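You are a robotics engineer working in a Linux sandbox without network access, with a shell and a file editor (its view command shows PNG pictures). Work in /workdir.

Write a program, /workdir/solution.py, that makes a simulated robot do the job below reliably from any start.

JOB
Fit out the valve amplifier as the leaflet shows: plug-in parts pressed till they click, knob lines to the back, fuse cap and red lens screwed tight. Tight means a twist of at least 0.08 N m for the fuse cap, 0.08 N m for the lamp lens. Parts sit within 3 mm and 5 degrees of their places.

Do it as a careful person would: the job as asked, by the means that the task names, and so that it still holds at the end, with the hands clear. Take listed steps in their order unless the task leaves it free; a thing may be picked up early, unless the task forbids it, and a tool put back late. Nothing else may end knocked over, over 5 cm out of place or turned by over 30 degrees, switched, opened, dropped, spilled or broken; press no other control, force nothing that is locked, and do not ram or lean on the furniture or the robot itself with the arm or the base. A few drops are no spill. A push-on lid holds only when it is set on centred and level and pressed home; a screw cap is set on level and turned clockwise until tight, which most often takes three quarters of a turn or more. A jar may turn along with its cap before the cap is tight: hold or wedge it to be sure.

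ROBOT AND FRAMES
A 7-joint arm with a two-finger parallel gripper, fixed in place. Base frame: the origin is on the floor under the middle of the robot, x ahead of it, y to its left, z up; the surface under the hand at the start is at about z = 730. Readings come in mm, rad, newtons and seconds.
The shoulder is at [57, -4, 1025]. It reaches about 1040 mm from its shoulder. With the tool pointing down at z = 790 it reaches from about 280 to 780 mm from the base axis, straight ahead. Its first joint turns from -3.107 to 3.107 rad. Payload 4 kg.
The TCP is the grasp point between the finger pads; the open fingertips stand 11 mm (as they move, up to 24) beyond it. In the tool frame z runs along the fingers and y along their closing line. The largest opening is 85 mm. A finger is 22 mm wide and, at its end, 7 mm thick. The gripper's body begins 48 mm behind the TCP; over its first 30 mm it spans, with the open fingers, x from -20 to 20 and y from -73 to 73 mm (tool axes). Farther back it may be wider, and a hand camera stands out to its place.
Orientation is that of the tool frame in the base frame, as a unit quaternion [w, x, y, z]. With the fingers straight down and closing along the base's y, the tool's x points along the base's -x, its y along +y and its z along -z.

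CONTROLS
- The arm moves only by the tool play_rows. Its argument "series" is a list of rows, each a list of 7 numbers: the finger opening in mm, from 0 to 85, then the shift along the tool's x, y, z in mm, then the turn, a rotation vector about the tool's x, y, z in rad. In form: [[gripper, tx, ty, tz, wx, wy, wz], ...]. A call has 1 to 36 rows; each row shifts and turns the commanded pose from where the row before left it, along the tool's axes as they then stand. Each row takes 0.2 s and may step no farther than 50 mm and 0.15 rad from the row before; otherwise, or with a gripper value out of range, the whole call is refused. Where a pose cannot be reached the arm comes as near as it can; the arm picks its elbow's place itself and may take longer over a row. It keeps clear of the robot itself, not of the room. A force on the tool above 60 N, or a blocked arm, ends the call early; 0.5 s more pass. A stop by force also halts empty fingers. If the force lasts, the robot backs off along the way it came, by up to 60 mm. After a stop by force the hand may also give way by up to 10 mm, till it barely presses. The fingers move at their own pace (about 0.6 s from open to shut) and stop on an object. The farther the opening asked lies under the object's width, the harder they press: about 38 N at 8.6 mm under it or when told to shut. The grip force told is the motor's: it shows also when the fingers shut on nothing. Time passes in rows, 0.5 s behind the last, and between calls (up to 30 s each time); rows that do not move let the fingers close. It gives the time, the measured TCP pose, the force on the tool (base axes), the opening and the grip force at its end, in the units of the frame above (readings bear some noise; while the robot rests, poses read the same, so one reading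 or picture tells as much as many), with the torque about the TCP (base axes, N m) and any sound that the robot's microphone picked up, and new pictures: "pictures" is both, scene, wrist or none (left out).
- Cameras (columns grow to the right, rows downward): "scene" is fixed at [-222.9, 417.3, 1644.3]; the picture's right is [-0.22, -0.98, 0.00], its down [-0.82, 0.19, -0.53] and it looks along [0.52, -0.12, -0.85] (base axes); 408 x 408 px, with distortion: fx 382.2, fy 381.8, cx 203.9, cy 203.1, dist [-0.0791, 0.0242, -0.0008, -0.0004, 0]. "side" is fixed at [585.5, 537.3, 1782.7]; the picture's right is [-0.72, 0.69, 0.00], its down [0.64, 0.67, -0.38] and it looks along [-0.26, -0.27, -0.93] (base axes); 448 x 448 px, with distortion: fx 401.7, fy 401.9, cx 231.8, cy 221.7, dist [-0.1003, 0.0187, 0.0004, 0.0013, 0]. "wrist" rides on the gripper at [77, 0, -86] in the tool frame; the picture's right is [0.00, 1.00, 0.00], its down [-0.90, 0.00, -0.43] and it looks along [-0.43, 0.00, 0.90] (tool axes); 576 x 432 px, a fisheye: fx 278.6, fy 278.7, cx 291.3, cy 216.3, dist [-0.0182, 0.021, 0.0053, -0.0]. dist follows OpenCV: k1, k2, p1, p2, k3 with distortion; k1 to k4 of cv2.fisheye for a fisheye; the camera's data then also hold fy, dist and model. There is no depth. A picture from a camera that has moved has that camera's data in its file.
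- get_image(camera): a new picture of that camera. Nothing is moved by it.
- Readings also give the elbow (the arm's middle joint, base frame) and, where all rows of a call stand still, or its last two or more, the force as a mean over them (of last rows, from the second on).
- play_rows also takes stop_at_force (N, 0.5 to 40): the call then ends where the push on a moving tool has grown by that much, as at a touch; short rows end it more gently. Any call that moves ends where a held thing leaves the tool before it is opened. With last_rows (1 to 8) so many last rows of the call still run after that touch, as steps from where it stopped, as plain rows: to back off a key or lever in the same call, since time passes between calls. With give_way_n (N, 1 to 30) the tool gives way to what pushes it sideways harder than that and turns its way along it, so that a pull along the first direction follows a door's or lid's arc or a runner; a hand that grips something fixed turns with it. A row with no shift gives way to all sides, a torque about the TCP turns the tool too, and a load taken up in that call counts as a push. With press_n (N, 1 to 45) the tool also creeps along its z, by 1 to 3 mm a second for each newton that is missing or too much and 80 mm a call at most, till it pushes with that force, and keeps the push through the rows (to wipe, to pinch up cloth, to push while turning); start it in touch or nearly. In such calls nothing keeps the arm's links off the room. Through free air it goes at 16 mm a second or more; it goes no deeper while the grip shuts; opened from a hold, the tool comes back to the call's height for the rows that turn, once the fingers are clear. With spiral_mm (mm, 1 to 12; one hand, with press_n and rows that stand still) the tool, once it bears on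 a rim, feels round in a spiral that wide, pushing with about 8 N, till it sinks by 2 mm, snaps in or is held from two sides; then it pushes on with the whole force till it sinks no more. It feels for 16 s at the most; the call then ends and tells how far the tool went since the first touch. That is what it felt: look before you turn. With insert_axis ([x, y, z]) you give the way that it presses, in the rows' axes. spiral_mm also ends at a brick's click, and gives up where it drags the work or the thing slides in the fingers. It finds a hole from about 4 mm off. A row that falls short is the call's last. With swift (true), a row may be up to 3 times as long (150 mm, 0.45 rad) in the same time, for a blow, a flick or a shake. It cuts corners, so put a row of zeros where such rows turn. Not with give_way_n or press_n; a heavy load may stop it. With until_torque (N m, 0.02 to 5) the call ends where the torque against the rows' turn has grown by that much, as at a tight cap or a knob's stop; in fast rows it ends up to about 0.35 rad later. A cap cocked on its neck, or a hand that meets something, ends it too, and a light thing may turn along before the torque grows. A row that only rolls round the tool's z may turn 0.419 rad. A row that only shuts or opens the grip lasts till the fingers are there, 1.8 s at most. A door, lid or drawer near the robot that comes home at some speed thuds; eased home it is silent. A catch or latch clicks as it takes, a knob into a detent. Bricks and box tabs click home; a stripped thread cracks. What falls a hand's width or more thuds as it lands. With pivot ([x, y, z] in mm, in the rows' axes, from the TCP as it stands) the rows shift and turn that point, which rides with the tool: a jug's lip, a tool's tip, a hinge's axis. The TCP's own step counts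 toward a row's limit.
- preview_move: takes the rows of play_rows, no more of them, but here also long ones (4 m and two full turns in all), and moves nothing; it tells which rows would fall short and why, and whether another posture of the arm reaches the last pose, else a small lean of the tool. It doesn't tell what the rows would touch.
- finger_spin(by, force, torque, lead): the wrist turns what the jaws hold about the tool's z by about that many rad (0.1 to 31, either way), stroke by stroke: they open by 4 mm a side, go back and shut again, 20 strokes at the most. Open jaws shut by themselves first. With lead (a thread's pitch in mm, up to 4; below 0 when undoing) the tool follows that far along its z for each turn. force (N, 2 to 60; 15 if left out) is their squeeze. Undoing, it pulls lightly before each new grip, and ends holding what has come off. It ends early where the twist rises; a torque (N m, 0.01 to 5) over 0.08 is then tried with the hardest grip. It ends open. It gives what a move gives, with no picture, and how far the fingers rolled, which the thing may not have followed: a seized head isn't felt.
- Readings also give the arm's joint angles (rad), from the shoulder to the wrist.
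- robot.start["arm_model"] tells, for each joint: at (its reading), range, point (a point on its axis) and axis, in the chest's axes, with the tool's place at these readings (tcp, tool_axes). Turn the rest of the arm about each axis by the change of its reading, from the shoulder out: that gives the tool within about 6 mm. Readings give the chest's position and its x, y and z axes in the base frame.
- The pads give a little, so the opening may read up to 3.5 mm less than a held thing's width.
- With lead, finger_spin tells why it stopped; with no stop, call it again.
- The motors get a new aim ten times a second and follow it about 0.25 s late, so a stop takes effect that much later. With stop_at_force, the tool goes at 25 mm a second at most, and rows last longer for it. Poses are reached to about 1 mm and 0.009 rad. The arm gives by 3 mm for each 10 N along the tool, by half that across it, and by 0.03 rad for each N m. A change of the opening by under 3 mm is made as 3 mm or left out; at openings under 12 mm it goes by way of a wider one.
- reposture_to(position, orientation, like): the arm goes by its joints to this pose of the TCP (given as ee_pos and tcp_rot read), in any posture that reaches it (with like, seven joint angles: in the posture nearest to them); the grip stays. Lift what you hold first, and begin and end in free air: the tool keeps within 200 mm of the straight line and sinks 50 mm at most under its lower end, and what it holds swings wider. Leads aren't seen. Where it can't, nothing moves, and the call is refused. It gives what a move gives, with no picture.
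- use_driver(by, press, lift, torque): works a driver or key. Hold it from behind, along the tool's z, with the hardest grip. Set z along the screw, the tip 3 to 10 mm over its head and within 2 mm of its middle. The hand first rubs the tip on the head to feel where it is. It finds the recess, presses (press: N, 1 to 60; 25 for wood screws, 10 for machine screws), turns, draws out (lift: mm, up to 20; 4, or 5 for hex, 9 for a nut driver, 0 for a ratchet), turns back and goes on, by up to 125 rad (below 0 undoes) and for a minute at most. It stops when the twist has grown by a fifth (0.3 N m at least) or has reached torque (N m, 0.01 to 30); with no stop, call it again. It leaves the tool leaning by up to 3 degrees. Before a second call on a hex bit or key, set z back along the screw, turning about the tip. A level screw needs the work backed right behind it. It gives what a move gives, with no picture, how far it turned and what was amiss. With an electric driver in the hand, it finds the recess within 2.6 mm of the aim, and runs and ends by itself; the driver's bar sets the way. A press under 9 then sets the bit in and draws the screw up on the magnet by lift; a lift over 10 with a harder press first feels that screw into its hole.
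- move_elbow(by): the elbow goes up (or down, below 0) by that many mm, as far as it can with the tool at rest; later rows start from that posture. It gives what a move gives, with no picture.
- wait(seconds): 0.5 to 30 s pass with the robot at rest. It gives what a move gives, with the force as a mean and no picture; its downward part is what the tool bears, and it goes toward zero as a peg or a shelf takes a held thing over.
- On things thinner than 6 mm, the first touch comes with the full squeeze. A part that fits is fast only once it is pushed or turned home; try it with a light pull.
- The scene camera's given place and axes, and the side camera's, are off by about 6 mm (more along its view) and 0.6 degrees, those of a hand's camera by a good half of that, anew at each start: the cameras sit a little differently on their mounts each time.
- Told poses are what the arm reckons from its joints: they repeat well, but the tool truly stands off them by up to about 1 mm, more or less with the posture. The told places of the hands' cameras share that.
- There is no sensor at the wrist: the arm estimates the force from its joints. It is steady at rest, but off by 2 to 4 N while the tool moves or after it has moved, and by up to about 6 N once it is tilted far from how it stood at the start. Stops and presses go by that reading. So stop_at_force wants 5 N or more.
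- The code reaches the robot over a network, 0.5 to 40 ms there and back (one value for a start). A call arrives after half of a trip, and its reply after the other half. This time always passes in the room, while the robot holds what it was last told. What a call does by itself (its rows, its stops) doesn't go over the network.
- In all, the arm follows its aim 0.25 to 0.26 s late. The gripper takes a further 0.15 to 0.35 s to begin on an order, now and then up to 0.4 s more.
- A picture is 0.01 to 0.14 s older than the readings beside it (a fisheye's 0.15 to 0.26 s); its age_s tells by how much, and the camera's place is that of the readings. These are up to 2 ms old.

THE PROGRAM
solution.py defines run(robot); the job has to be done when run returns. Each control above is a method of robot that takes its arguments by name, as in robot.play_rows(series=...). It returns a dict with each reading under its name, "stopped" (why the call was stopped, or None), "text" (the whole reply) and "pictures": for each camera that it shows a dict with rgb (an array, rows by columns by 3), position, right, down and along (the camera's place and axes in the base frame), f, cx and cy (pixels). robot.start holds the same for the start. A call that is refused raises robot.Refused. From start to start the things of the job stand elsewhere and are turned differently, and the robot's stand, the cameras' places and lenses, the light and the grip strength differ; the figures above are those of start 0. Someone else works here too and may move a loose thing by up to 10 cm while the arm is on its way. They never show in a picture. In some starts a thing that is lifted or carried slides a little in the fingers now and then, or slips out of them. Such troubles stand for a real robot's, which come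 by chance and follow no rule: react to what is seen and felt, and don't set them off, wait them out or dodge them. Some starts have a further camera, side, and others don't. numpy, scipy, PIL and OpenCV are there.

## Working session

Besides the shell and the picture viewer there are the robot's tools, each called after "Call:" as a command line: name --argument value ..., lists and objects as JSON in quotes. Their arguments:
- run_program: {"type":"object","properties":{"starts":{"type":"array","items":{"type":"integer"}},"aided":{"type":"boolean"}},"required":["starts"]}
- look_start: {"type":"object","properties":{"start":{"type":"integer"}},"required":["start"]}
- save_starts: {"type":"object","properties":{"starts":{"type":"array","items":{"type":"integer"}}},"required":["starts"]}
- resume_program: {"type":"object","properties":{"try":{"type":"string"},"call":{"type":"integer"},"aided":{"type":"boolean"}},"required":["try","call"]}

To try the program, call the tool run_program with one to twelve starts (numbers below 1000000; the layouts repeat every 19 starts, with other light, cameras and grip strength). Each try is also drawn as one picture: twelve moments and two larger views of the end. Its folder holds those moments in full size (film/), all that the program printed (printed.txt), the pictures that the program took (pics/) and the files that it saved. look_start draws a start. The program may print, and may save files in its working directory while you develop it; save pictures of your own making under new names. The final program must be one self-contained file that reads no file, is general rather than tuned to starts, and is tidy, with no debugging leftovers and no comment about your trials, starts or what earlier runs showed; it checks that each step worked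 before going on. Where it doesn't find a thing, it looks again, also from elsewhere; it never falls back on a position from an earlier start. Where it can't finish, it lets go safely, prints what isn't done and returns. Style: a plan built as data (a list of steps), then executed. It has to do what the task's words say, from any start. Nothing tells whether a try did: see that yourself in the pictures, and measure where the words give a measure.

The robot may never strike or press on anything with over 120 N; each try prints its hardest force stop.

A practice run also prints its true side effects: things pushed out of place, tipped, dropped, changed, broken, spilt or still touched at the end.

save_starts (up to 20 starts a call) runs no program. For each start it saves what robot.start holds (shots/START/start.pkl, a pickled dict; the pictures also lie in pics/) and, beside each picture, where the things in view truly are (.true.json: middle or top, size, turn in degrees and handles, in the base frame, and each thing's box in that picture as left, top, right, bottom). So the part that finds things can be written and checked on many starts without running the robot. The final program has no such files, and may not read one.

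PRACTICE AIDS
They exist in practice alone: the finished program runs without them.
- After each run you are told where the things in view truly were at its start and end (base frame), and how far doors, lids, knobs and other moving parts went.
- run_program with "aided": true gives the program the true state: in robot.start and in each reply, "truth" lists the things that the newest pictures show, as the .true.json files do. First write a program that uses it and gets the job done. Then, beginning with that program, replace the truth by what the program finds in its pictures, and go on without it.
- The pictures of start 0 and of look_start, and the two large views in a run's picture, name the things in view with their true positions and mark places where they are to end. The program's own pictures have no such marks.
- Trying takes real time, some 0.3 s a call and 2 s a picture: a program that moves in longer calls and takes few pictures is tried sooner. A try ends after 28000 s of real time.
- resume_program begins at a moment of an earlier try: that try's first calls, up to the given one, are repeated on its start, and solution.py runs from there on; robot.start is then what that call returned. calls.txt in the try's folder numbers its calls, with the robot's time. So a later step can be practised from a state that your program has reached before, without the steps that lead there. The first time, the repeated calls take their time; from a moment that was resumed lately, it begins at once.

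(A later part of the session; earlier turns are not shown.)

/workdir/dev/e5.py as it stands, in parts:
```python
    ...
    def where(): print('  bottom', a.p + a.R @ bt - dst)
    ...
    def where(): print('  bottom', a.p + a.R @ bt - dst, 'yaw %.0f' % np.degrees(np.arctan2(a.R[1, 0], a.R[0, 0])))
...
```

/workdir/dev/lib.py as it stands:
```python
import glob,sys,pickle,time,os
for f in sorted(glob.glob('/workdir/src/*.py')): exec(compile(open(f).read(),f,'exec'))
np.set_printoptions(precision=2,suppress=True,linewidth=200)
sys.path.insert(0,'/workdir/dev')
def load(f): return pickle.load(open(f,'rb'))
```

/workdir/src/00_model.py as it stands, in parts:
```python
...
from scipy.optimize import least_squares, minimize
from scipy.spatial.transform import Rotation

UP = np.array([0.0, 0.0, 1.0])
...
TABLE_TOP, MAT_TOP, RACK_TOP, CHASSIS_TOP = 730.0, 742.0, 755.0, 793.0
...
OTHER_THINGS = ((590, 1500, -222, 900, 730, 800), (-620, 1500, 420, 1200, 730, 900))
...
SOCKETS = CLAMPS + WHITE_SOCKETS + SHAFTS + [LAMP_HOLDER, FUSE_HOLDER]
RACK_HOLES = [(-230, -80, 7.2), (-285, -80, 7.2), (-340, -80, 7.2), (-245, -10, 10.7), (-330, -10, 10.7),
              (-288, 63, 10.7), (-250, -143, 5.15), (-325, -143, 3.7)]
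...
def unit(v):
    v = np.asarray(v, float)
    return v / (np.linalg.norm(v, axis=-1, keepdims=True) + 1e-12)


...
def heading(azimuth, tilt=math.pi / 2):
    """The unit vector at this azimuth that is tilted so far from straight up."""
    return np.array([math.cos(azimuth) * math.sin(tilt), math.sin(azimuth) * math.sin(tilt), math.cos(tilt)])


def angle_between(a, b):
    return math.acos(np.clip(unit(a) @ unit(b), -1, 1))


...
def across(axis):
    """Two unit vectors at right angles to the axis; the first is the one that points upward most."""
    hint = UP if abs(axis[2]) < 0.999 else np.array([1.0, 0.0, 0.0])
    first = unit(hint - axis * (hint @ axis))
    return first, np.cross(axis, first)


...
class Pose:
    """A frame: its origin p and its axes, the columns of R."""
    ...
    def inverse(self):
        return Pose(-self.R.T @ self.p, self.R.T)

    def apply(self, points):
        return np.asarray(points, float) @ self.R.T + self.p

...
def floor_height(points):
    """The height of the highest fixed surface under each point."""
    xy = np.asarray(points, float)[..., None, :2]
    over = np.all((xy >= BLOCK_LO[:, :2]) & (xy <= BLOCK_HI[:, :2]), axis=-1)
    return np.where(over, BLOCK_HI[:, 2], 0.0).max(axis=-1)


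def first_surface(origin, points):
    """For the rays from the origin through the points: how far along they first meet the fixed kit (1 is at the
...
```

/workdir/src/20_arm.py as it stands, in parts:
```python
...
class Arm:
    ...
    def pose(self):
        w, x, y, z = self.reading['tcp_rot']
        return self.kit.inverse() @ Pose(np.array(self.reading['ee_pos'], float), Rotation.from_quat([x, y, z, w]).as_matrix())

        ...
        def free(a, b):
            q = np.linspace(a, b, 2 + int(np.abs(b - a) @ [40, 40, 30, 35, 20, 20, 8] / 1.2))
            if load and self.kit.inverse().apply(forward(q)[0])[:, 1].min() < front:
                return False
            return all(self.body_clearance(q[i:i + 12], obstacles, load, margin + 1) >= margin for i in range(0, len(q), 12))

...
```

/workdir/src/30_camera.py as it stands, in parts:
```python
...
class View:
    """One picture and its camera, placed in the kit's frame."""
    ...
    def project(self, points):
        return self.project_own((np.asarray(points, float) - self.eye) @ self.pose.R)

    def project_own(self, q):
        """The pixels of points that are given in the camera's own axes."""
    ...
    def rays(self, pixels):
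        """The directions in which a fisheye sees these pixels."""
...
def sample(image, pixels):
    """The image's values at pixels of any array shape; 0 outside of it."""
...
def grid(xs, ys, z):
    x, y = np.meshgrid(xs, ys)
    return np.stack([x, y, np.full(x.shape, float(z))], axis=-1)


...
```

```bash
cd /workdir; cat >> dev/lib.py <<'EOF'
def survey(s):
    d=load(f'/workdir/data/s{s}.pkl'); kit=Pose(*d['kit']); m=Pose(*d['mount'])
    vs=[View(p,kit,m,85) for p in d['pics']]
    T=[dict(t,k=kit.inverse().apply(t['centre'])) for t in d['truth']]
    return vs,T,kit
def mosaic(vs,u0=-560,u1=560,v0=-240,v1=250,s=1.0,z=750):
    P=grid(np.arange(u0,u1,s),np.arange(v1,v0,-s),z); best=np.zeros(P.shape[:2]); out=np.zeros(P.shape,np.float32)
    for v in vs:
        px=v.project(P); w=sample(v.free,px)*(v.eye[2]-z)/np.linalg.norm(P-v.eye,axis=-1)**1.2
        m=w>best; out[m]=sample(v.rgb,px)[m]; best[m]=w[m]
    return np.ascontiguousarray(out[:,:,::-1].clip(0,255).astype(np.uint8))
STARTS=[0,1,2,3,4,5,6,7,8,9,13,14,16,17]
EOF
cat > /tmp/t.py <<'EOF'
exec(open('/workdir/dev/lib.py').read())
cv2.imwrite('v/a.png',np.vstack([mosaic(survey(s)[0][6:],s=0.8) for s in (5,13)]))
EOF
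python /tmp/t.py
```

```text
(no output)
```

View /workdir/v/a.png

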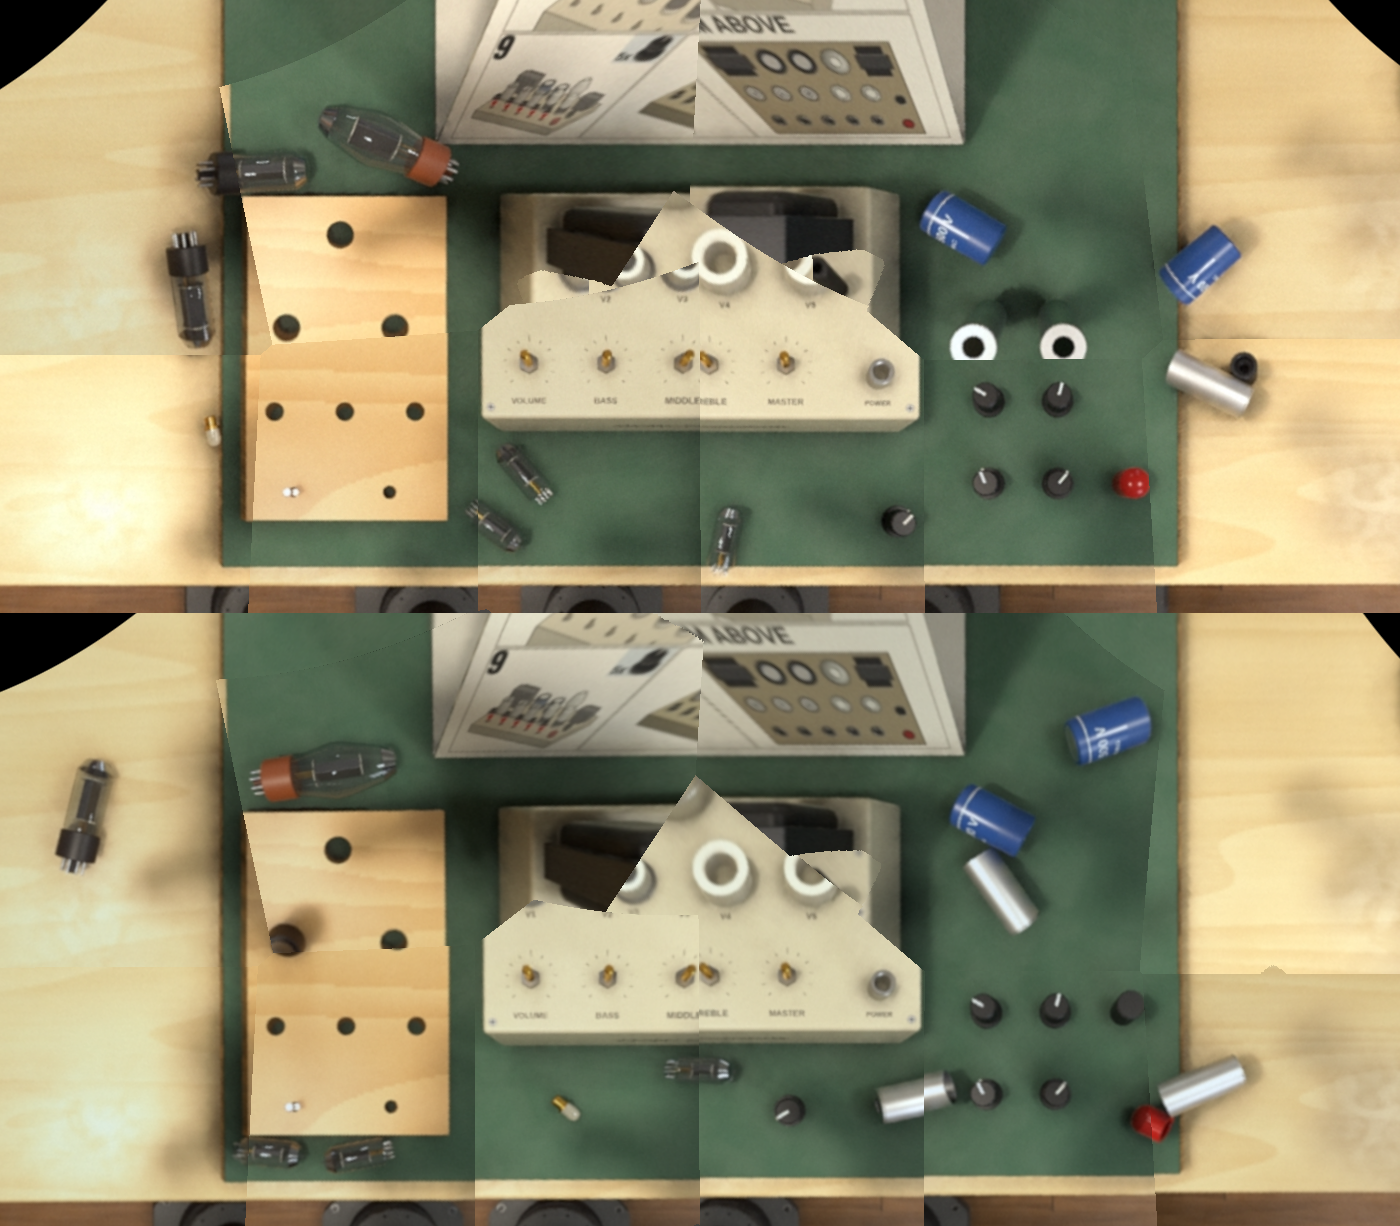

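```bash
cd /workdir; cat > /tmp/t.py <<'EOF'
exec(open('/workdir/dev/lib.py').read())
pix=grid(np.arange(0,576,3),np.arange(0,432,3),0)[...,:2]
ims=[]
for s in STARTS:
    vs,T,kit=survey(s); out=[]; F={0:[],1:[],2:[],3:[]}
    for v in vs:
        t,w=first_surface(v.eye,v.eye+v.rays(pix)); c=v.rgb[::3,::3]; f=v.free[::3,::3]>0
        out.append(np.median(c[(w==1)&f],axis=0))
        for k in F: F[k].append(c[(w==k)&f&(t<450)])
    out=np.array(out); print(s,'mat',np.median(out,0),'g range',out[:,1].min(),out[:,1].max(),'table',np.median(np.vstack(F[0]),0),'rack',np.median(np.vstack(F[2]),0),'chassis',np.median(np.vstack(F[3]),0))
    if s in (0,5,9,16):
        row=[]
        ref=np.median(out,0)
        for k in (0,1,2):
            c=np.vstack(F[k])/ref*[65,95,68]; l=np.log(c+6); L=l.mean(1); a=l[:,0]-l[:,1]; b=l[:,2]-l[:,1]
            for x,y,r in ((L,a,[[2.5,6],[-.7,.9]]),(L,b,[[2.5,6],[-.9,.7]])):
                h=np.histogram2d(x,y,(250,250),r)[0].T[::-1]; row.append((np.log1p(h)*45).clip(0,255))
        ims.append(np.hstack(row))
cv2.imwrite('v/a.png',np.vstack(ims).astype(np.uint8))
EOF
python /tmp/t.py
```

```text
0 mat [73.5 92.  71. ] g range 81.0 108.0 table [231. 201. 147.] rack [240. 192. 124.] chassis [201. 188. 156.]
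1 mat [80. 95. 72.] g range 76.0 105.0 table [246. 204. 143.] rack [230. 174. 107.] chassis [212. 188. 151.]
2 mat [77.5 90.5 67. ] g range 78.0 100.0 table [224. 184. 130.] rack [235. 177. 110.] chassis [203. 179. 143.]
3 mat [74.5 87.  67. ] g range 79.0 100.0 table [227. 186. 137.] rack [229. 173. 112.] chassis [204. 180. 148.]
4 mat [78.5 95.  71. ] g range 83.0 108.0 table [233. 197. 140.] rack [236. 179. 111.] chassis [211. 190. 154.]
5 mat [78.5 97.5 77. ] g range 77.0 110.0 table [229. 206. 154.] rack [229. 188. 126.] chassis [202. 189. 158.]
6 mat [74.5 89.5 68. ] g range 78.0 106.0 table [232. 199. 144.] rack [225. 177. 114.] chassis [198. 182. 149.]
7 mat [69.5 86.  65. ] g range 76.0 96.0 table [207. 180. 130.] rack [205. 162. 102.] chassis [184. 171. 140.]
8 mat [77.  91.5 68.5] g range 81.0 100.0 table [238. 201. 143.] rack [237. 183. 114.] chassis [207. 185. 149.]
9 mat [83. 93. 69.] g range 82.0 107.0 table [246. 201. 144.] rack [233. 174. 110.] chassis [217. 188. 150.]
13 mat [75.  95.5 75. ] g range 80.0 105.0 table [219. 202. 150.] rack [218. 179. 118.] chassis [192. 184. 154.]
14 mat [81. 96. 72.] g range 83.0 110.0 table [236. 200. 144.] rack [234. 181. 114.] chassis [212.  189.5 154. ]
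16 mat [ 88. 104.  82.] g range 84.0 118.0 table [254. 221. 164.] rack [242. 194. 128.] chassis [228. 207. 172.]
17 mat [78. 93. 66.] g range 78.0 102.0 table [240. 199. 134.] rack [236. 177. 104.] chassis [212. 189. 145.]
```

View /workdir/v/a.png

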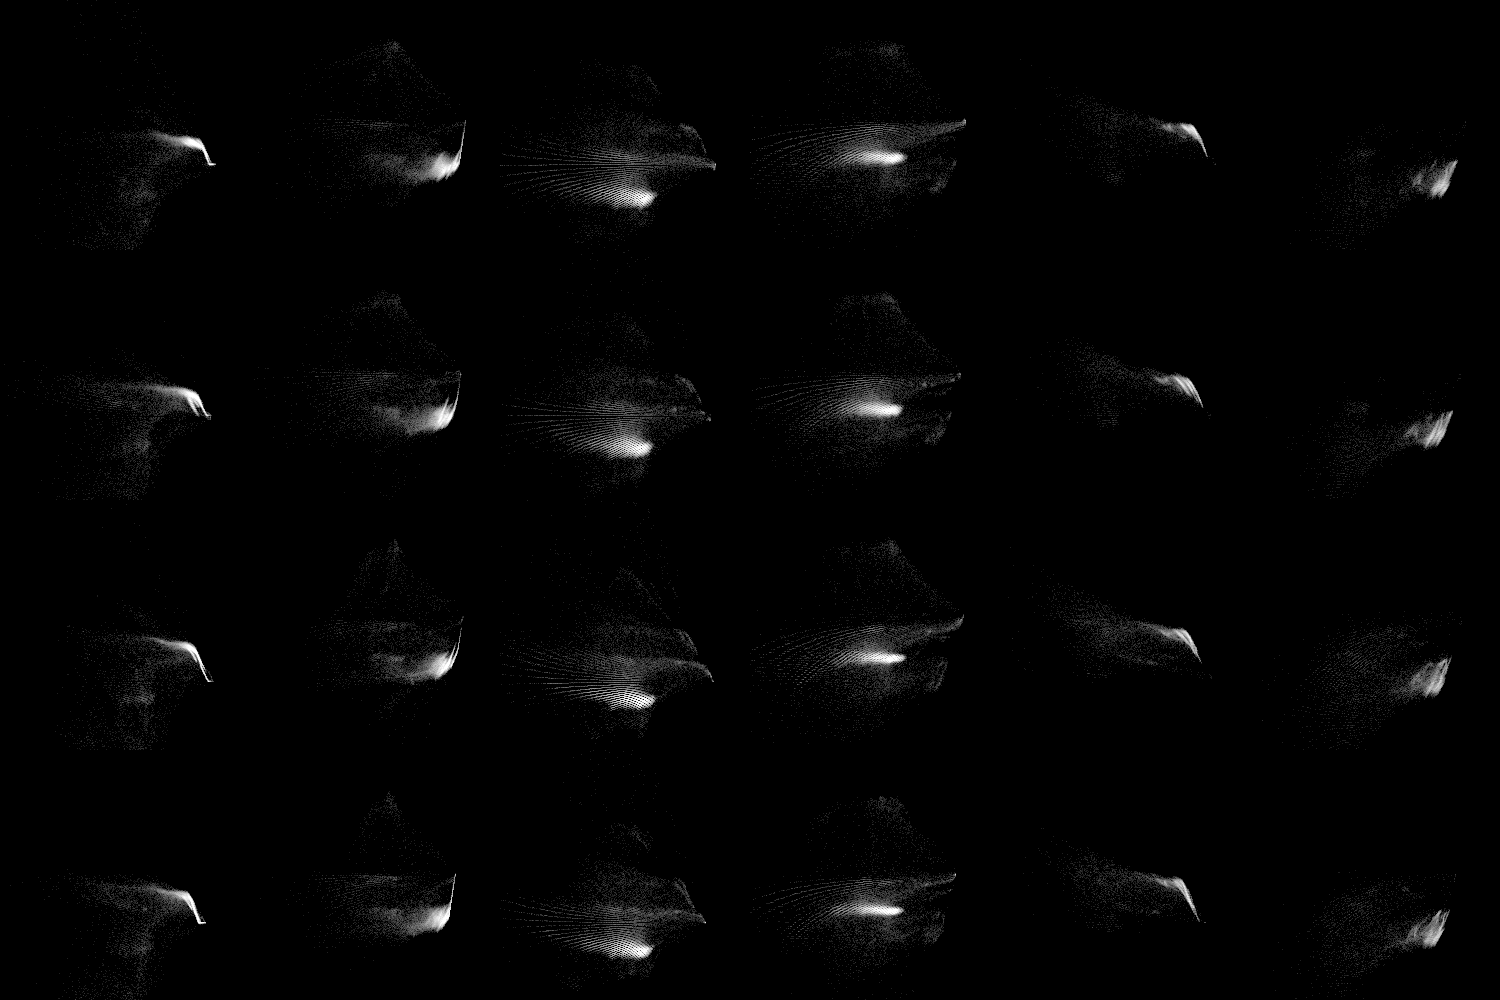

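```bash
cd /workdir; cat > /tmp/t.py <<'EOF'
exec(open('/workdir/dev/lib.py').read())
import collections
D=collections.defaultdict(collections.Counter); crops=collections.defaultdict(list)
for s in STARTS:
    vs,T,kit=survey(s)
    for t in T:
        D[t['name']][(t['tilt'],int(t['centre'][2]-floor_height(t['k'])))]+=1
        if t['name'] in('valve shield','fuse cap','lamp lens') and t['tilt']>20:
            for v in vs:
                d=t['k']-v.eye; px=v.project(t['k'])
                if np.linalg.norm(d)<330 and sample(v.free,px[None])[0]>0 and 40<px[0]<536 and 40<px[1]<260 and -d[2]/np.linalg.norm(d)<0.88:
                    crops[t['name']].append(cv2.resize(cv2.getRectSubPix(v.rgb,(72,72),tuple(px.tolist())),None,fx=2,fy=2,interpolation=cv2.INTER_CUBIC))
for k,v in D.items(): print(k,dict(v))
c=crops['valve shield'][:33]+crops['lamp lens'][:7]+crops['fuse cap'][:4]
while len(c)%11: c.append(c[0]*0)
cv2.imwrite('v/a.png',np.vstack([np.hstack(c[i:i+11]) for i in range(0,len(c),11)])[:,:,::-1].clip(0,255).astype(np.uint8))
EOF
python /tmp/t.py
```

```text
fuse {(0, 3): 14}
small valve {(90, 10): 30, (121, 19): 1, (90, 11): 7, (90, 22): 3, (35, 15): 1}
valve shield {(90, 14): 34, (0, 32): 6, (101, 20): 1, (103, 21): 1}
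power valve {(92, 16): 17, (0, 35): 10, (91, 16): 1}
rectifier valve {(85, 20): 5, (0, 44): 8, (91, 22): 1}
smoothing capacitor {(90, 18): 22, (90, 17): 1, (91, 17): 3, (77, 23): 1, (89, 17): 1}
pilot lamp {(95, 6): 11, (96, 6): 1, (180, 12): 1, (95, 736): 1}
fuse cap {(0, 11): 12, (180, 11): 1, (90, 11): 1}
lamp lens {(90, 12): 4, (89, 11): 1, (0, 15): 8, (90, 11): 1}
control knob {(0, 9): 30}
```

View /workdir/v/a.png

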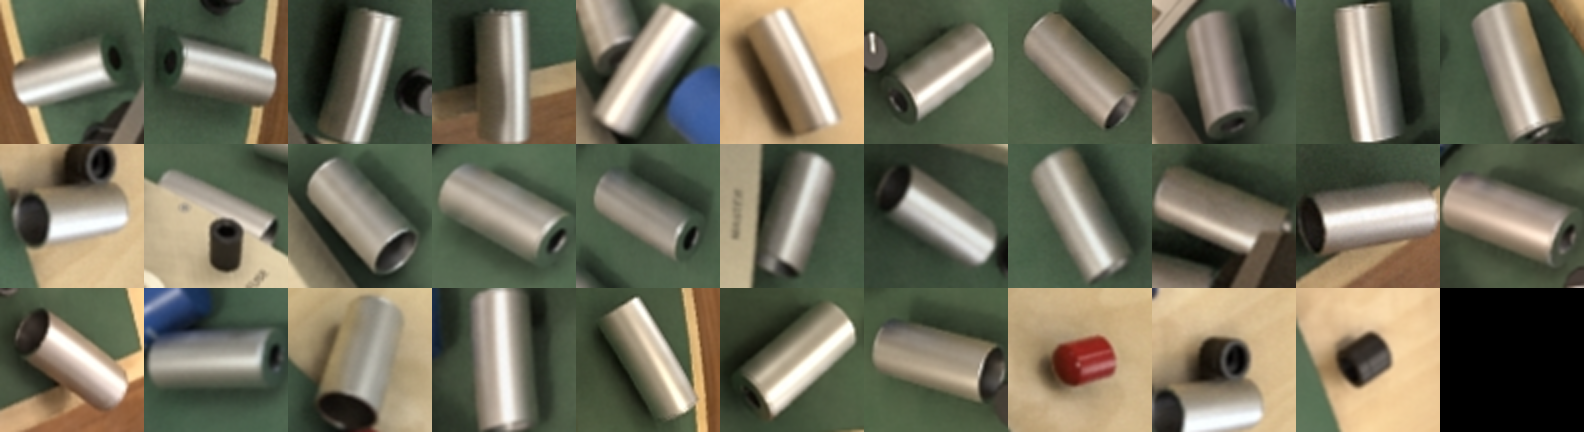

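```bash
cd /workdir; cat > src/10_parts.py <<'EOF'

# ---------------------------------------------------------------- the parts

@dataclass(frozen=True, eq=False)
class Kind:
    """A kind of part. All are round; heights h count along the axis from the bottom end."""
    name: str
    length: float
    rest: tuple     # when it lies: the axis' angle from straight up in degrees, and the height of its middle
    key: str        # a material that always shows
    drums: tuple    # (from h, to h, radius): cylinders that enclose it
    skin: tuple     # (material, h, r, h, r, ...): lines that, spun about the axis, give its look


CAPACITOR = Kind('capacitor', 55, (90, 17.5), 'blue', ((0, 55, 17.5),), (
    ('blue', 0, 0, 0, 17.5, 46.2, 17.5), ('stripe', 46.2, 17.5, 48, 17.5), ('blue', 48, 17.5, 55, 17.5, 55, 15.5),
    ('mirror', 55, 15.5, 55, 0)))
RECTIFIER = Kind('rectifier valve', 110, (85, 20), 'brown',
                 ((0, 11, 10), (11, 44, 16.7), (44, 54, 19), (54, 82, 21.5), (82, 98, 17.5), (98, 110, 12)), (
    ('pins', 0, 0, 0, 10, 11, 10), ('brown', 11, 0, 11, 16.5, 33, 16.5, 33, 0), ('glass', 33, 14.5, 67, 21.5, 80, 20, 98, 13),
    ('plate', 45, 0, 45, 9, 85, 9, 85, 0), ('getter', 98, 13, 110, 6, 110, 0)))
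POWER_VALVE = Kind('power valve', 93, (92, 16), 'black', ((0, 11, 10), (11, 35, 16.5), (35, 86, 15), (86, 93, 12)), (
    ('pins', 0, 0, 0, 10, 11, 10), ('black', 11, 0, 11, 16.5, 35, 16.5, 35, 0), ('glass', 35, 15, 84, 15),
    ('plate', 44, 0, 44, 8.5, 76, 8.5, 76, 0), ('getter', 82, 14.5, 84, 14.5, 93, 7.5, 93, 0)))
SMALL_VALVE = Kind('small valve', 55, (90, 10.6), 'plate', ((0, 7, 6.2), (7, 50, 10.8), (50, 57, 8)), (
    ('pins', 0, 0, 0, 6.2, 7, 6.2), ('glass', 7, 0, 7, 10.8, 47, 10.8), ('plate', 19, 0, 19, 6, 41, 6, 41, 0),
    ('getter', 46, 10.3, 47, 10.3, 55, 5.5, 55, 0)))
SHIELD = Kind('valve shield', 64, (90, 14), 'metal', ((0, 64, 14),), (
    ('metal', 0, 13, 0, 14, 64, 14), ('mirror', 64, 14, 64, 7), ('hollow', 0, 12.6, 63, 12.6, 63, 0)))
LAMP = Kind('pilot lamp', 25, (95, 6), 'brass', ((0, 9, 4.6), (9, 11, 6.3), (11, 25, 5.5)), (
    ('brass', 0, 0, 0, 4.5, 9, 4.5, 9, 6.3, 11, 6.3, 11, 0), ('frosted', 11, 5.5, 21, 5.5, 24, 3.5, 25, 0)))
FUSE = Kind('fuse', 32, (90, 3.1), 'metal', ((0, 32, 3.1),), (
    ('metal', 0, 0, 0, 3.1, 6, 3.1), ('glass', 6, 2.9, 26, 2.9), ('metal', 26, 3.1, 32, 3.1, 32, 0)))
LENS = Kind('lamp lens', 30, (90, 11.5), 'red', ((0, 26, 11.5), (26, 30, 9)), (
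    ('red', 0, 8.5, 0, 11.5, 22, 11.5, 27, 8.5, 30, 3, 30, 0), ('dark red', 0, 8.3, 21, 8.3, 21, 0)))
FUSE_CAP = Kind('fuse cap', 22, (90, 11), 'black', ((0, 22, 11.1),), (
    ('black', 0, 7.5, 0, 11, 22, 11, 22, 0), ('hollow', 0, 7.3, 19, 7.3, 19, 0)))
KNOB = Kind('control knob', 19, (100, 11.3), 'black', ((0, 3, 13), (3, 19, 10)), (
    ('black', 0, 3.5, 0, 13, 3, 13, 3, 10, 19, 10, 19, 0), ('hollow', 0, 3.3, 12, 3.3, 12, 0)))


@dataclass(frozen=True, eq=False)
class Part:
    """A part where it is thought to be: its middle, and its axis from bottom to top."""
    kind: Kind
    middle: np.ndarray
    axis: np.ndarray
    score: float = 0.0

    def at(self, h):
        return self.middle + (h - self.kind.length / 2) * self.axis

    def moved(self, pose):
        return replace(self, middle=pose.apply(self.middle), axis=pose.R @ self.axis)

    def balls(self):
        """Points all over its outside."""
        a, b = across(self.axis)
        ring = np.array([a * math.cos(t) + b * math.sin(t) for t in np.arange(12) * math.pi / 6])
        return balls([self.at(h) + r * ring for lo, hi, r in self.kind.drums
                      for h in np.linspace(lo, hi, 2 + int((hi - lo) / 8))], 0)

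EOF
cat > src/40_find.py <<'EOF'

# ---------------------------------------------------------------- finding parts

MAT_COLOUR = np.array([71.0, 93.0, 77.0])
# Each material is a few blobs in (brightness, warmth, pinkness), given by their middles and spreads.
COLOURS = {
    'mat': ((4.46, -0.04, -0.21, 0.15, 0.025, 0.025), (4.0, -0.02, -0.19, 0.35, 0.04, 0.04)),
    'table': ((5.25, 0.15, -0.09, 0.12, 0.035, 0.025), (4.9, 0.18, -0.07, 0.3, 0.04, 0.03), (5.45, 0.06, -0.08, 0.08, 0.05, 0.03)),
    'rack': ((5.15, 0.26, -0.08, 0.15, 0.04, 0.03), (4.6, 0.3, -0.05, 0.4, 0.06, 0.04)),
    'chassis': ((5.2, 0.07, -0.04, 0.15, 0.025, 0.02), (4.7, 0.07, -0.05, 0.35, 0.04, 0.04)),
    'blue': ((4.4, -0.55, 0.15, 0.4, 0.15, 0.1),),
    'stripe': ((4.9, -0.25, 0.08, 0.3, 0.12, 0.07),),
    'red': ((4.0, 0.7, 0.65, 0.35, 0.2, 0.2),),
    'dark red': ((3.3, 0.55, 0.55, 0.35, 0.2, 0.2),),
    'brown': ((4.4, 0.42, 0.2, 0.4, 0.1, 0.08),),
    'black': ((3.8, 0.0, 0.0, 0.4, 0.06, 0.05),),
    'hollow': ((3.4, 0.03, 0.0, 0.5, 0.08, 0.06),),
    'metal': ((5.1, 0.0, 0.0, 0.35, 0.05, 0.04),),
    'brass': ((4.7, 0.5, -0.17, 0.4, 0.15, 0.1),),
    'frosted': ((5.05, 0.07, -0.05, 0.2, 0.04, 0.04),),
    'plate': ((4.2, 0.0, 0.0, 0.3, 0.04, 0.04),),
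    'getter': ((4.3, 0.0, -0.02, 0.5, 0.06, 0.06),),
    'pins': ((4.5, 0.02, -0.05, 0.6, 0.08, 0.08),),
    'glass': ((4.3, -0.02, -0.12, 0.25, 0.04, 0.05), (4.95, 0.1, -0.06, 0.25, 0.05, 0.04)),
}
GROUNDS = ('table', 'mat', 'rack', 'chassis')
MATERIALS = [name for name in COLOURS if name not in GROUNDS] + ['mirror', 'outside']
STENCIL_ANGLES = np.radians(np.arange(0, 180.1, 7.5))
SPOTS, EDGES = 192, 96


@dataclass
class Stencil:
    """What a kind looks like from each of the STENCIL_ANGLES to its axis. Points are given along the axis, toward
    the camera and sideways, from the part's middle."""
    spots: np.ndarray
    materials: np.ndarray
    area: np.ndarray
    edges: np.ndarray
    tangents: np.ndarray


def draw_kind(kind, angle, pixel=0.5):
    """Draws a kind as seen from this angle to its axis: its spots, their materials, its area, its edges."""
    to_picture = np.array([[math.sin(angle), -math.cos(angle), 0], [0, 0, 1], [math.cos(angle), math.sin(angle), 0]])
    surface, material, edges = [], [], []
    for name, *line in kind.skin:
        line = np.reshape(line, (-1, 2)) - [kind.length / 2, 0]
        for a, b in zip(line, line[1:]):
            h, r = np.linspace(a, b, 2 + int(np.linalg.norm(b - a) / (0.7 * pixel))).T[:, :, None]
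            t = np.linspace(0, math.pi, 2 + int(max(a[1], b[1]) * math.pi / (0.7 * pixel)))
            surface.append(np.stack([h + 0 * t, r * np.cos(t), r * np.sin(t)], axis=-1).reshape(-1, 3))
            material.append(np.full(len(surface[-1]), MATERIALS.index(name)))
            slope = (b[1] - a[1]) * math.cos(angle) / ((b[0] - a[0]) * math.sin(angle) + 1e-9)
            if abs(slope) < 1 and a[0] != b[0]:
                ends = [np.array([h, r * slope, r * math.sqrt(1 - slope ** 2)]) for h, r in (a, b)]
                count = 1 + int(abs(b[0] - a[0]) * math.sin(angle) / 1.5)
                edges += [[*(ends[0] + (ends[1] - ends[0]) * (i + 0.5) / count), *unit(ends[1] - ends[0])] for i in range(count)]
        for h, r in line[line[:, 1] > 0]:
            for t in (np.arange(int(2 * r)) + 0.5) * math.pi / int(2 * r):
                tangent = np.array([0, -math.sin(t), math.cos(t)])
                if np.linalg.norm((to_picture @ tangent)[:2]) > 0.4:
                    edges.append([h, r * math.cos(t), r * math.sin(t), *tangent])
    surface, material, edges = np.vstack(surface), np.concatenate(material), np.array(edges)
    flat = surface @ to_picture.T
    offset, outside = int((kind.length / 2 + 28) / pixel), MATERIALS.index('outside')

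    def cell(p):
        return np.rint(p[:, 0] / pixel).astype(int) + offset, np.abs(np.rint(p[:, 1] / pixel)).astype(int)

    depth = flat[:, 2] - 1000 * (material == MATERIALS.index('glass'))
    order = np.argsort(depth)
    shown = np.full((2 * offset, 60), -1)
    shown[cell(flat[order])] = order
    label = np.where(shown >= 0, material[shown], outside)
    away = cv2.distanceTransform((shown < 0).astype(np.uint8), cv2.DIST_L2, 5) * pixel
    rows, columns = np.nonzero((away == 0) | ((away > 1.2) & (away < 3)))
    order = np.lexsort((columns * (-1) ** (rows // 6), rows // 6, label[rows, columns]))
    pick = order[((np.arange(SPOTS) + 0.5) / SPOTS * len(order)).astype(int)]
    rows, columns = rows[pick], columns[pick]
    _, nearest = cKDTree(flat[::7, :2]).query(np.column_stack([rows - offset, columns]) * pixel)
    spot_depth = np.where(shown[rows, columns] >= 0, flat[shown[rows, columns], 2], flat[::7][nearest, 2])
    spots = np.column_stack([(rows - offset) * pixel, columns * pixel * (-1) ** np.arange(SPOTS), spot_depth]) @ to_picture

    at, normal = edges[:, :3] @ to_picture.T, unit((edges[:, 3:] @ to_picture.T)[:, 1::-1] * [1, -1])
    sides = [cell(at[:, :2] + normal * step) for step in (0.8, -0.8)]
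    behind = np.minimum(*[np.where(shown[side] >= 0, depth[shown[side]], -1000) for side in sides])
    edges = edges[(label[sides[0]] != label[sides[1]]) & (behind < at[:, 2] + 2.5)]
    edges = edges[np.linspace(0, len(edges) - 1, EDGES // 2).astype(int)]
    edges = np.vstack([edges, edges * [1, 1, -1, 1, 1, -1]])
    return spots, label[rows, columns], 2 * (shown >= 0).sum() * pixel ** 2, edges[:, :3], edges[:, 3:]


@functools.lru_cache(maxsize=None)
def stencil(kind):
    return Stencil(*(np.array(column) for column in zip(*(draw_kind(kind, angle) for angle in STENCIL_ANGLES))))


class Evidence:
    """For each pixel of a view: how much likelier each material is there than the bare kit, and its edges."""

    def __init__(self, view):
        self.view = view
        height, width = view.free.shape
        rays = view.rays(grid(np.arange(1, width, 3), np.arange(1, height, 3), 0)[..., :2])
        reach, which = first_surface(view.eye, view.eye + rays)
        hit = view.eye + rays * np.minimum(reach, 2000)[..., None]
        plain = (which >= 0) & (which < len(GROUNDS)) & (hit[..., 0] < OTHER_THINGS[0][0])
        for x, y, radius in RACK_HOLES:
            plain &= np.hypot(hit[..., 0] - x, hit[..., 1] - y) > radius + 2
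        for s in SOCKETS:
            for z in (CHASSIS_TOP, (CHASSIS_TOP + s.rim) / 2, s.rim):
                plain &= np.linalg.norm(np.cross([s.x, s.y, z] - view.eye, rays), axis=-1) > s.outer + 4

        def enlarged(image):
            return cv2.resize(image.astype(np.float32), (width, height), interpolation=cv2.INTER_NEAREST)

        self.depth = enlarged(cv2.dilate(np.minimum(reach, 2000).astype(np.float32), np.ones((2, 2)))) * (view.free > 0)
        self.colour = np.log(cv2.GaussianBlur(view.rgb, (0, 0), 0.6) * self.balance(view, enlarged(np.where(plain, which, -1))) + 6)
        r, g, b = np.moveaxis(self.colour, -1, 0)
        self.features = features = [(r + g + b) / 3, (r - b) / 2, (r + b) / 2 - g]
        density = {name: sum(np.exp(-0.5 * sum(((f - m) / s) ** 2 for f, m, s in zip(features, blob, blob[3:]))) / math.prod(blob[3:])
                             for blob in blobs) / len(blobs) for name, blobs in COLOURS.items()}
        anything = sum(density.values()) / len(density)

        def around(mask):
            return enlarged(cv2.dilate(mask.astype(np.uint8), np.ones((3, 3), np.uint8)))

        bare = np.maximum.reduce([density[name] * around(which == i) for i, name in enumerate(GROUNDS)] + [3 * anything * around(~plain)])
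        density['mirror'] = 0.7 * bare + 0.3 * density['metal']
        odds = [np.log((density[name] + 8) / (bare + 8)).clip(-3, 3) / 3 for name in MATERIALS[:-1]]
        self.foreground = np.maximum.reduce(odds) * view.free
        self.odds = np.stack(odds + [0.15 - np.maximum(self.foreground, 0)]).astype(np.float32)
        dx, dy = (cv2.Sobel(self.colour, cv2.CV_32F, *order, scale=1 / 8) for order in ((1, 0), (0, 1)))
        self.tensor = np.dstack([(dx * dx).mean(axis=2), (dx * dy).mean(axis=2), (dy * dy).mean(axis=2)])

    @staticmethod
    def balance(view, which):
        """Gains that give the mat, or else the chassis or table, its usual colour."""
        for block, usual in ((1, MAT_COLOUR), (3, [190, 186, 166]), (0, [213, 200, 157])):
            pixels = view.rgb[(which == block) & (view.free > 0)]
            if len(pixels) > 3000:
                return (usual / np.median(pixels[::5], axis=0)).astype(np.float32)
        return np.ones(3, np.float32)

    def explain(self, part):
        """Takes away the evidence that this part accounts for."""
        mask = np.zeros(self.depth.shape, np.uint8)
        cv2.fillConvexPoly(mask, cv2.convexHull(np.rint(self.view.project(part.balls()[:, :3])).astype(np.int32)), 1)
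        mask = cv2.dilate(mask, np.ones((3, 3), np.uint8)) > 0
        self.odds[:-1, mask] = np.minimum(self.odds[:-1, mask], 0)
        self.odds[-1, mask] = self.foreground[mask] = 0

    def worth(self, points):
        """How well this view shows these places."""
        offset = points - self.view.eye
        distance = np.linalg.norm(offset, axis=-1)
        shown = sample(self.depth, self.view.project(points)) > distance - 3
        return shown * (200 / distance) ** 3 * np.maximum(-offset[..., 2] / distance, 0.1)

    def rate(self, kind, middles, axes, stride=1, sharp=False, angle=None):
        """For many poses of a kind: how well each fits the picture, what share of it shows, and its area."""
        view, shape = self.view, stencil(kind)
        toward = view.eye - middles
        distance = np.linalg.norm(toward, axis=1, keepdims=True)
        cosine = np.clip((axes * toward).sum(axis=1) / distance[:, 0], -1, 1)
        front = unit(toward / distance - axes * cosine[:, None] + 1e-6)
        frames = (np.stack([axes, front, np.cross(axes, front)], axis=1) @ view.pose.R).astype(np.float32)
        centre = (-toward @ view.pose.R)[:, None].astype(np.float32)
        index = np.rint(np.arccos(cosine if angle is None else cosine * 0 + angle) / STENCIL_ANGLES[1]).astype(int)

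        def seen(points):
            own = points[index].astype(np.float32) @ frames + centre
            pixels = view.project_own(own)
            column = np.clip(pixels[..., 0] + 0.5, 0, self.depth.shape[1] - 1).astype(np.int32)
            row = np.clip(pixels[..., 1] + 0.5, 0, self.depth.shape[0] - 1).astype(np.int32)
            inside = (row > 0) & (row < self.depth.shape[0] - 1) & (column > 0) & (column < self.depth.shape[1] - 1)
            return pixels, row, column, inside & (self.depth[row, column] > np.linalg.norm(own, axis=-1) - 4)

        _, row, column, shown = seen(shape.spots[:, ::stride])
        fit = (self.odds[shape.materials[index, ::stride], row, column] * shown).mean(axis=1)
        if sharp:
            pixels, _, _, edge_shown = seen(shape.edges)
            x, y = np.moveaxis(unit(seen(shape.edges + shape.tangents)[0] - pixels), -1, 0)
            xx, xy, yy = np.moveaxis(sample(self.tensor, pixels), -1, 0)
            normal, along = xx * y * y - 2 * xy * x * y + yy * x * x, xx * x * x + 2 * xy * x * y + yy * y * y
            strength = np.sqrt(np.maximum(normal - along, 0))
            fit = fit + (strength / (strength + 0.08) * edge_shown).mean(axis=1)
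        return fit, shown.mean(axis=1), shape.area[index]


def best_views(evidences, point, count):
    worth = np.array([e.worth(point[None])[0] for e in evidences])
    order = [i for i in np.argsort(-worth)[:count] if worth[i] > 0.15 * worth.max()]
    return [(evidences[i], math.sqrt(worth[i])) for i in order]


def rate(chosen, kind, middles, axes, around=None, **options):
    """The fit of many poses over the chosen views, and the area that each accounts for."""
    total, shown, area = 0, 0, 0
    for evidence, weight in chosen:
        angle = None if around is None else around.axis @ unit(evidence.view.eye - around.middle)
        fit, share, size = evidence.rate(kind, middles, axes, angle=angle, **options)
        total, shown, area = total + weight * fit, shown + weight * np.maximum(share, 0.75), area + weight * size
    return total / shown, area / sum(weight for _, weight in chosen)


def resting_poses(kind, places):
    """The ways in which a part can rest with its middle over these places: middles [place, way] and axes [way]."""
    tilt, height = math.radians(kind.rest[0]), kind.rest[1]
    count = 24 if kind.length > 60 else 16
    axes = [heading(2 * math.pi * i / count, tilt) for i in range(count)] + [UP, -UP]
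    heights = [height] * count + [kind.length / 2] * 2
    for tilt in (math.radians(35), math.radians(120)):
        axes += [heading(i * math.pi / 6, tilt) for i in range(12)]
        heights += [kind.length / 2 * abs(math.cos(tilt)) * 0.6 + height * 0.6] * 12
    middles = places[:, None] * [1, 1, 0] + UP * (floor_height(places)[:, None] + np.array(heights))[..., None]
    return middles, np.array(axes)


def refine(part, chosen, spread, rounds, free=True, sharp=True, count=48):
    """Moves the part to where it fits the views best. Unless it is free, it keeps its height and tilt."""
    random = np.random.default_rng(1)
    start, lever = part, max(part.kind.length / 2.5, 8)
    basis = np.array(across(part.axis))
    mask = np.ones(5) if free else np.array([1, 1, 0, 0, abs(part.axis[2]) < 0.99])
    mean, root = np.zeros(5), np.diag(mask * spread)

    def poses(values):
        axes = unit(start.axis + values[:, 3:] @ basis / lever)
        if not free and mask[4]:
            axes = unit(axes * [1, 1, 0]) * math.sqrt(1 - start.axis[2] ** 2) + UP * start.axis[2]
        return start.middle + values[:, :3], axes

    for _ in range(rounds):
        noise = random.standard_normal((count // 2, 5))
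        values = mean + np.vstack([noise, -noise]) @ root.T
        fit, _ = rate(chosen, part.kind, *poses(values), around=part, sharp=sharp, stride=1 if sharp else 2)
        elite = values[np.argsort(-fit)[:count // 5]]
        spread_now = (elite - mean).T @ (elite - mean) / len(elite)
        root = np.linalg.cholesky(0.6 * spread_now + 0.3 * root @ root.T + 1e-9 * np.eye(5)) * mask[:, None]
        mean = elite.mean(axis=0)
        (middle,), (axis,) = poses(mean[None])
        part = replace(part, middle=middle, axis=axis)
    return replace(part, score=float(rate(chosen, part.kind, part.middle[None], part.axis[None], sharp=True)[0][0]))


def at_rest(part):
    """The nearest pose in which the part rests flat or stands, if there is one close by."""
    kind, floor = part.kind, float(floor_height(part.middle))
    if abs(part.axis[2]) > 0.96:
        axis, height = UP * np.sign(part.axis[2]), kind.length / 2
        if any(math.hypot(part.middle[0] - x, part.middle[1] - y) < 4 and kind.drums[0][2] < r for x, y, r in RACK_HOLES):
            floor = max(MAT_TOP, RACK_TOP - kind.drums[0][1])
    else:
        axis, height = heading(math.atan2(part.axis[1], part.axis[0]), math.radians(kind.rest[0])), kind.rest[1]
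    if angle_between(axis, part.axis) > 0.45 or abs(floor + height - part.middle[2]) > 9:
        return None
    return replace(part, middle=np.array([*part.middle[:2], floor + height]), axis=axis)


def settle(part, evidences):
    """The part's exact pose: resting if the views allow that, else leaning."""
    chosen = best_views(evidences, part.middle, 4)
    if not chosen:
        return replace(part, score=0.0)
    free = refine(part, chosen, 1.5, 9)
    flat = at_rest(free)
    if flat:
        flat = refine(flat, chosen, 0.8, 6, free=False, count=30)
        if flat.score > free.score - 0.06:
            return flat
    return free


def candidates(kind, evidences, places, limit):
    """Poses near the places in which a part of this kind may be, roughly fitted."""
    worth = np.array([e.worth(places) for e in evidences])
    worth *= worth >= np.sort(worth, axis=0)[-min(2, len(evidences))]
    reach = np.ones((9, 9), np.uint8)
    keyed = 0
    middles, axes = resting_poses(kind, places)
    for evidence, weight in zip(evidences, worth):
        if weight.any():
            key = cv2.blur(np.maximum(evidence.odds[MATERIALS.index(kind.key)], 0), (5, 5))
            size = int(kind.length * 0.4 * evidence.view.focal[0] / (evidence.view.eye[2] - MAT_TOP)) * 2 + 1
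            keyed = keyed + (weight > 0) * sample(cv2.dilate(key, np.ones((size, size), np.uint8)), evidence.view.project(places))
    keep = np.flatnonzero(keyed > 0.3)
    fit = np.zeros((len(places), len(axes)))
    for evidence, weight in zip(evidences, worth):
        use = keep[weight[keep] > 0]
        if len(use):
            value = evidence.rate(kind, middles[use].reshape(-1, 3), np.tile(axes, (len(use), 1)), stride=5)[0]
            fit[use] += value.reshape(len(use), -1) * (weight[use] / worth[:, use].sum(axis=0))[:, None]
    fit[:, -24:] -= 0.05
    found = []
    while len(found) < limit and fit.size and fit.max() > 0.08:
        i, j = np.unravel_index(fit.argmax(), fit.shape)
        part = Part(kind, middles[i, j], axes[j])
        near = np.linalg.norm(places - places[i], axis=1) < max(12, kind.length * 0.3)
        fit[np.ix_(near, axes @ axes[j] > 0.3)] = 0
        fit[near] -= 0.08
        chosen = best_views(evidences, part.middle, 3)
        if chosen:
            found.append(refine(part, chosen, 2.5, 5, sharp=False, count=40))
    return found


def find_parts(evidences, wanted, area, known=()):
    """Looks for parts within the area (x from, to, y from, to), at most as many of each kind as are wanted.
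    The known parts are those that are not looked for."""
    for evidence in evidences:
        for part in known:
            evidence.explain(part)
    places = grid(np.arange(area[0], area[1], 4.0), np.arange(area[2], area[3], 4.0), 0).reshape(-1, 3)
    places[:, 2] = floor_height(places) + 9
    places = places[(places[:, 2] > TABLE_TOP) & (places[:, 2] < CHASSIS_TOP + 20)]
    worth = np.array([e.worth(places) for e in evidences]) ** 2
    strength = np.array([sample(cv2.dilate(cv2.blur(e.foreground, (3, 3)), np.ones((5, 5), np.uint8)), e.view.project(places)) for e in evidences])
    places = places[(worth * strength).sum(axis=0) > 0.4 * worth.sum(axis=0)]
    wanted = dict(wanted)
    pool = [part for kind, count in wanted.items() if count and len(places) for part in candidates(kind, evidences, places, 4 + 3 * count)]
    found = []

    def merit(part):
        chosen = best_views(evidences, part.middle, 3)
        if not chosen:
            return 0.0
        (fit,), (size,) = rate(chosen, part.kind, part.middle[None], part.axis[None])
        return fit * size ** 0.35 * (fit > 0.15)

    merits = [merit(part) for part in pool]
    while pool and max(merits) > 0:
        first = pool[int(np.argmax(merits))]
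        rivals = [p for p, m in zip(pool, merits) if m > 0.7 * max(merits) and np.linalg.norm(p.middle - first.middle) < 12]
        rivals += [replace(first, axis=-first.axis)]
        part = max((settle(p, evidences) for p in rivals), key=lambda p: p.score * stencil(p.kind).area.mean() ** 0.2)
        found.append(part)
        wanted[part.kind] -= 1
        for evidence in evidences:
            evidence.explain(part)
        kept = [(p, merit(p) if np.linalg.norm(p.middle - part.middle) < 130 else m) for p, m in zip(pool, merits)
                if wanted[p.kind] and p is not first and np.linalg.norm(p.middle - part.middle) > 8]
        pool, merits = [p for p, _ in kept], [m for _, m in kept]
    return found

EOF
sed -i 's/^from scipy.spatial.transform import Rotation/from scipy.spatial import cKDTree\nfrom scipy.spatial.transform import Rotation/' src/00_model.py
cat >> dev/lib.py <<'EOF'
ALL={CAPACITOR:2,RECTIFIER:1,POWER_VALVE:2,SMALL_VALVE:3,SHIELD:3,LAMP:1,FUSE:1,LENS:1,FUSE_CAP:1,KNOB:5}
KIND={k.name:k for k in ALL}; KIND['smoothing capacitor']=CAPACITOR
def overlay(view,parts,sc=1.0,box=None):
    im=np.ascontiguousarray(view.rgb[:,:,::-1].clip(0,255).astype(np.uint8)); o=np.zeros(2)
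    if box is not None:
        c=view.project(box[0]); n=int(box[1]*view.focal[0]/np.linalg.norm(box[0]-view.eye)); im=cv2.getRectSubPix(im,(n,n),tuple(c.tolist())); o=c-(n-1)/2; sc=box[2]/n
    im=cv2.resize(im,None,fx=sc,fy=sc,interpolation=cv2.INTER_CUBIC)
    if box is not None: im=cv2.resize(im,(box[2],box[2]))
    for p in parts:
        d=unit(view.eye-p.middle); c=p.axis@d; f=unit(d-p.axis*c+1e-6); F=np.stack([p.axis,f,np.cross(p.axis,f)])
        e=stencil(p.kind).edges[int(round(np.arccos(np.clip(c,-1,1))/STENCIL_ANGLES[1]))]@F+p.middle
        for q in (view.project(e)-o+.5)*sc-.5:
            x,y=int(round(q[0])),int(round(q[1]))
            if 0<=x<im.shape[1] and 0<=y<im.shape[0]: im[y,x]=(255,0,255)
        q=(view.project(p.at(p.kind.length))-o+.5)*sc-.5; cv2.circle(im,(int(q[0]),int(q[1])),2,(0,255,255),-1)
    return im
def sheet(ims,cols,f='v/a.png'):
    ims=list(ims)
    while len(ims)%cols: ims.append(ims[0]*0)
    cv2.imwrite('/workdir/'+f,np.vstack([np.hstack(ims[i:i+cols]) for i in range(0,len(ims),cols)]))
def tiltof(p): return np.degrees(np.arccos(np.clip(p.axis[2],-1,1)))
EOF
cat > dev/tfind.py <<'EOF'
exec(open('/workdir/dev/lib.py').read())
from multiprocessing import Pool
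cv2.setNumThreads(1)
def one(s):
    vs,T,kit=survey(s); t0=time.time()
    ev=[Evidence(v) for v in vs]; t1=time.time()
    F=find_parts(ev,ALL,(-580,580,-222,260)); t2=time.time()
    out=['== %d: %d found, %.1f+%.1f s'%(s,len(F),t1-t0,t2-t1)]; used=set(); E=[]
    for t in T:
        k=KIND[t['name']]; c=[p for p in F if p.kind is k and np.linalg.norm(p.middle-t['k'])<12]
        if not c: out.append('  MISS %s %s tilt %d'%(k.name,t['k'],t['tilt'])); continue
        p=c[0]; used.add(id(p)); e=p.middle-t['k']; E.append((k.name,*e,tiltof(p)-t['tilt'],p.score))
        if np.linalg.norm(e)>3 or (abs(tiltof(p)-t['tilt'])>6): out.append('  off %s %s e %s tilt %d/%d sc %.2f'%(k.name,t['k'],e,tiltof(p),t['tilt'],p.score))
    for p in F:
        if id(p) not in used and not (p.kind is KNOB and p.axis[2]>.999 and 120<p.middle[0]<330 and p.middle[1]<-40): out.append('  EXTRA %s %s tilt %d sc %.2f'%(p.kind.name,p.middle,tiltof(p),p.score))
    pickle.dump([(p.kind.name,p.middle,p.axis,p.score,id(p) in used) for p in F],open(f'data/f{s}.pkl','wb'))
    return '\n'.join(out),E
if __name__=='__main__':
    for k in ALL: stencil(k)
    S=[int(a) for a in sys.argv[1:]] or STARTS; EE=[]
    with Pool(2) as P:
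        for o,E in P.imap(one,S): print(o); EE+=E
    for k in ALL:
        e=np.array([x[1:] for x in EE if x[0]==k.name])
        if len(e): print(k.name,len(e),'med|e|',np.median(np.abs(e[:,:4]),0),'score',e[:,4].min().round(2),np.median(e[:,4]).round(2))
EOF
export OMP_NUM_THREADS=1; time python dev/tfind.py 5 13
```

```text
== 5: 15 found, 2.5+9.9 s
  MISS fuse [-324.7  -144.39  757.86] tilt 0
  MISS small valve [-140.15 -129.48  751.86] tilt 90
  MISS valve shield [229.63  -5.63 773.86] tilt 0
  MISS small valve [-164.18 -170.5   752.86] tilt 90
  MISS valve shield [284.78  -5.61 773.86] tilt 0
  MISS small valve [  21.09 -181.76  751.86] tilt 90
  off valve shield [408.54 -58.61 749.86] e [1.02 2.15 1.94] tilt 82/101 sc 0.95
  MISS power valve [-408.19   16.81  745.86] tilt 91
  MISS power valve [-358.72  110.16  757.86] tilt 92
  MISS rectifier valve [-252.66  131.4   761.86] tilt 85
  MISS fuse cap [435.41 -43.04 740.86] tilt 180
  off control knob [ 227.55 -137.86  750.86] e [ 3.55  0.98 -3.92] tilt 89/0 sc 0.82
  EXTRA small valve [-345.01  113.29  752.6 ] tilt 90 sc 0.86
  EXTRA small valve [-405.48    6.07  744.67] tilt 96 sc 0.93
  EXTRA small valve [-257.79  137.06  752.6 ] tilt 90 sc 0.85
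  EXTRA fuse cap [-386.69  109.51  761.88] tilt 53 sc 0.85
  EXTRA control knob [-410.27   42.65  748.66] tilt 141 sc 0.76
  EXTRA control knob [284.05 -69.69 751.51] tilt 83 sc 0.80
  EXTRA control knob [229.13 -69.96 749.87] tilt 96 sc 0.76
  EXTRA fuse [-159.65 -176.51  745.1 ] tilt 90 sc 0.51
== 13: 16 found, 2.5+11.3 s
  MISS fuse [-324.46 -143.51  758.63] tilt 0
  MISS small valve [  -2.17 -114.94  752.63] tilt 90
  MISS small valve [-346.9  -180.4   752.63] tilt 90
  MISS power valve [-330.82  -10.61  790.63] tilt 0
  MISS power valve [-493.28   88.24  746.63] tilt 92
  MISS rectifier valve [-298.3   123.21  762.63] tilt 85
  MISS fuse cap [339.82 -66.46 753.63] tilt 0
  EXTRA small valve [-287.33  125.46  763.34] tilt 146 sc 0.85
  EXTRA fuse cap [-498.96   63.34  742.86] tilt 50 sc 1.03
  EXTRA small valve [-491.52  100.95  740.6 ] tilt 90 sc 0.75
  EXTRA control knob [284.38 -68.92 749.48] tilt 92 sc 0.77
  EXTRA control knob [  68.96 -149.01  747.49] tilt 76 sc 0.69
capacitor 4 med|e| [0.6  1.08 0.79 0.  ] score 0.76 0.88
small valve 1 med|e| [0.96 1.37 0.03 0.  ] score 0.95 0.95
valve shield 4 med|e| [0.91 1.22 0.63 0.93] score 0.95 0.98
pilot lamp 2 med|e| [0.36 0.29 0.38 0.5 ] score 0.75 0.81
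lamp lens 2 med|e| [0.84 1.26 0.13 0.  ] score 0.86 0.88
control knob 4 med|e| [1.22 1.1  0.38 0.  ] score 0.81 0.86
real	0m16.703s
user	0m26.543s
sys	0m1.845s
```

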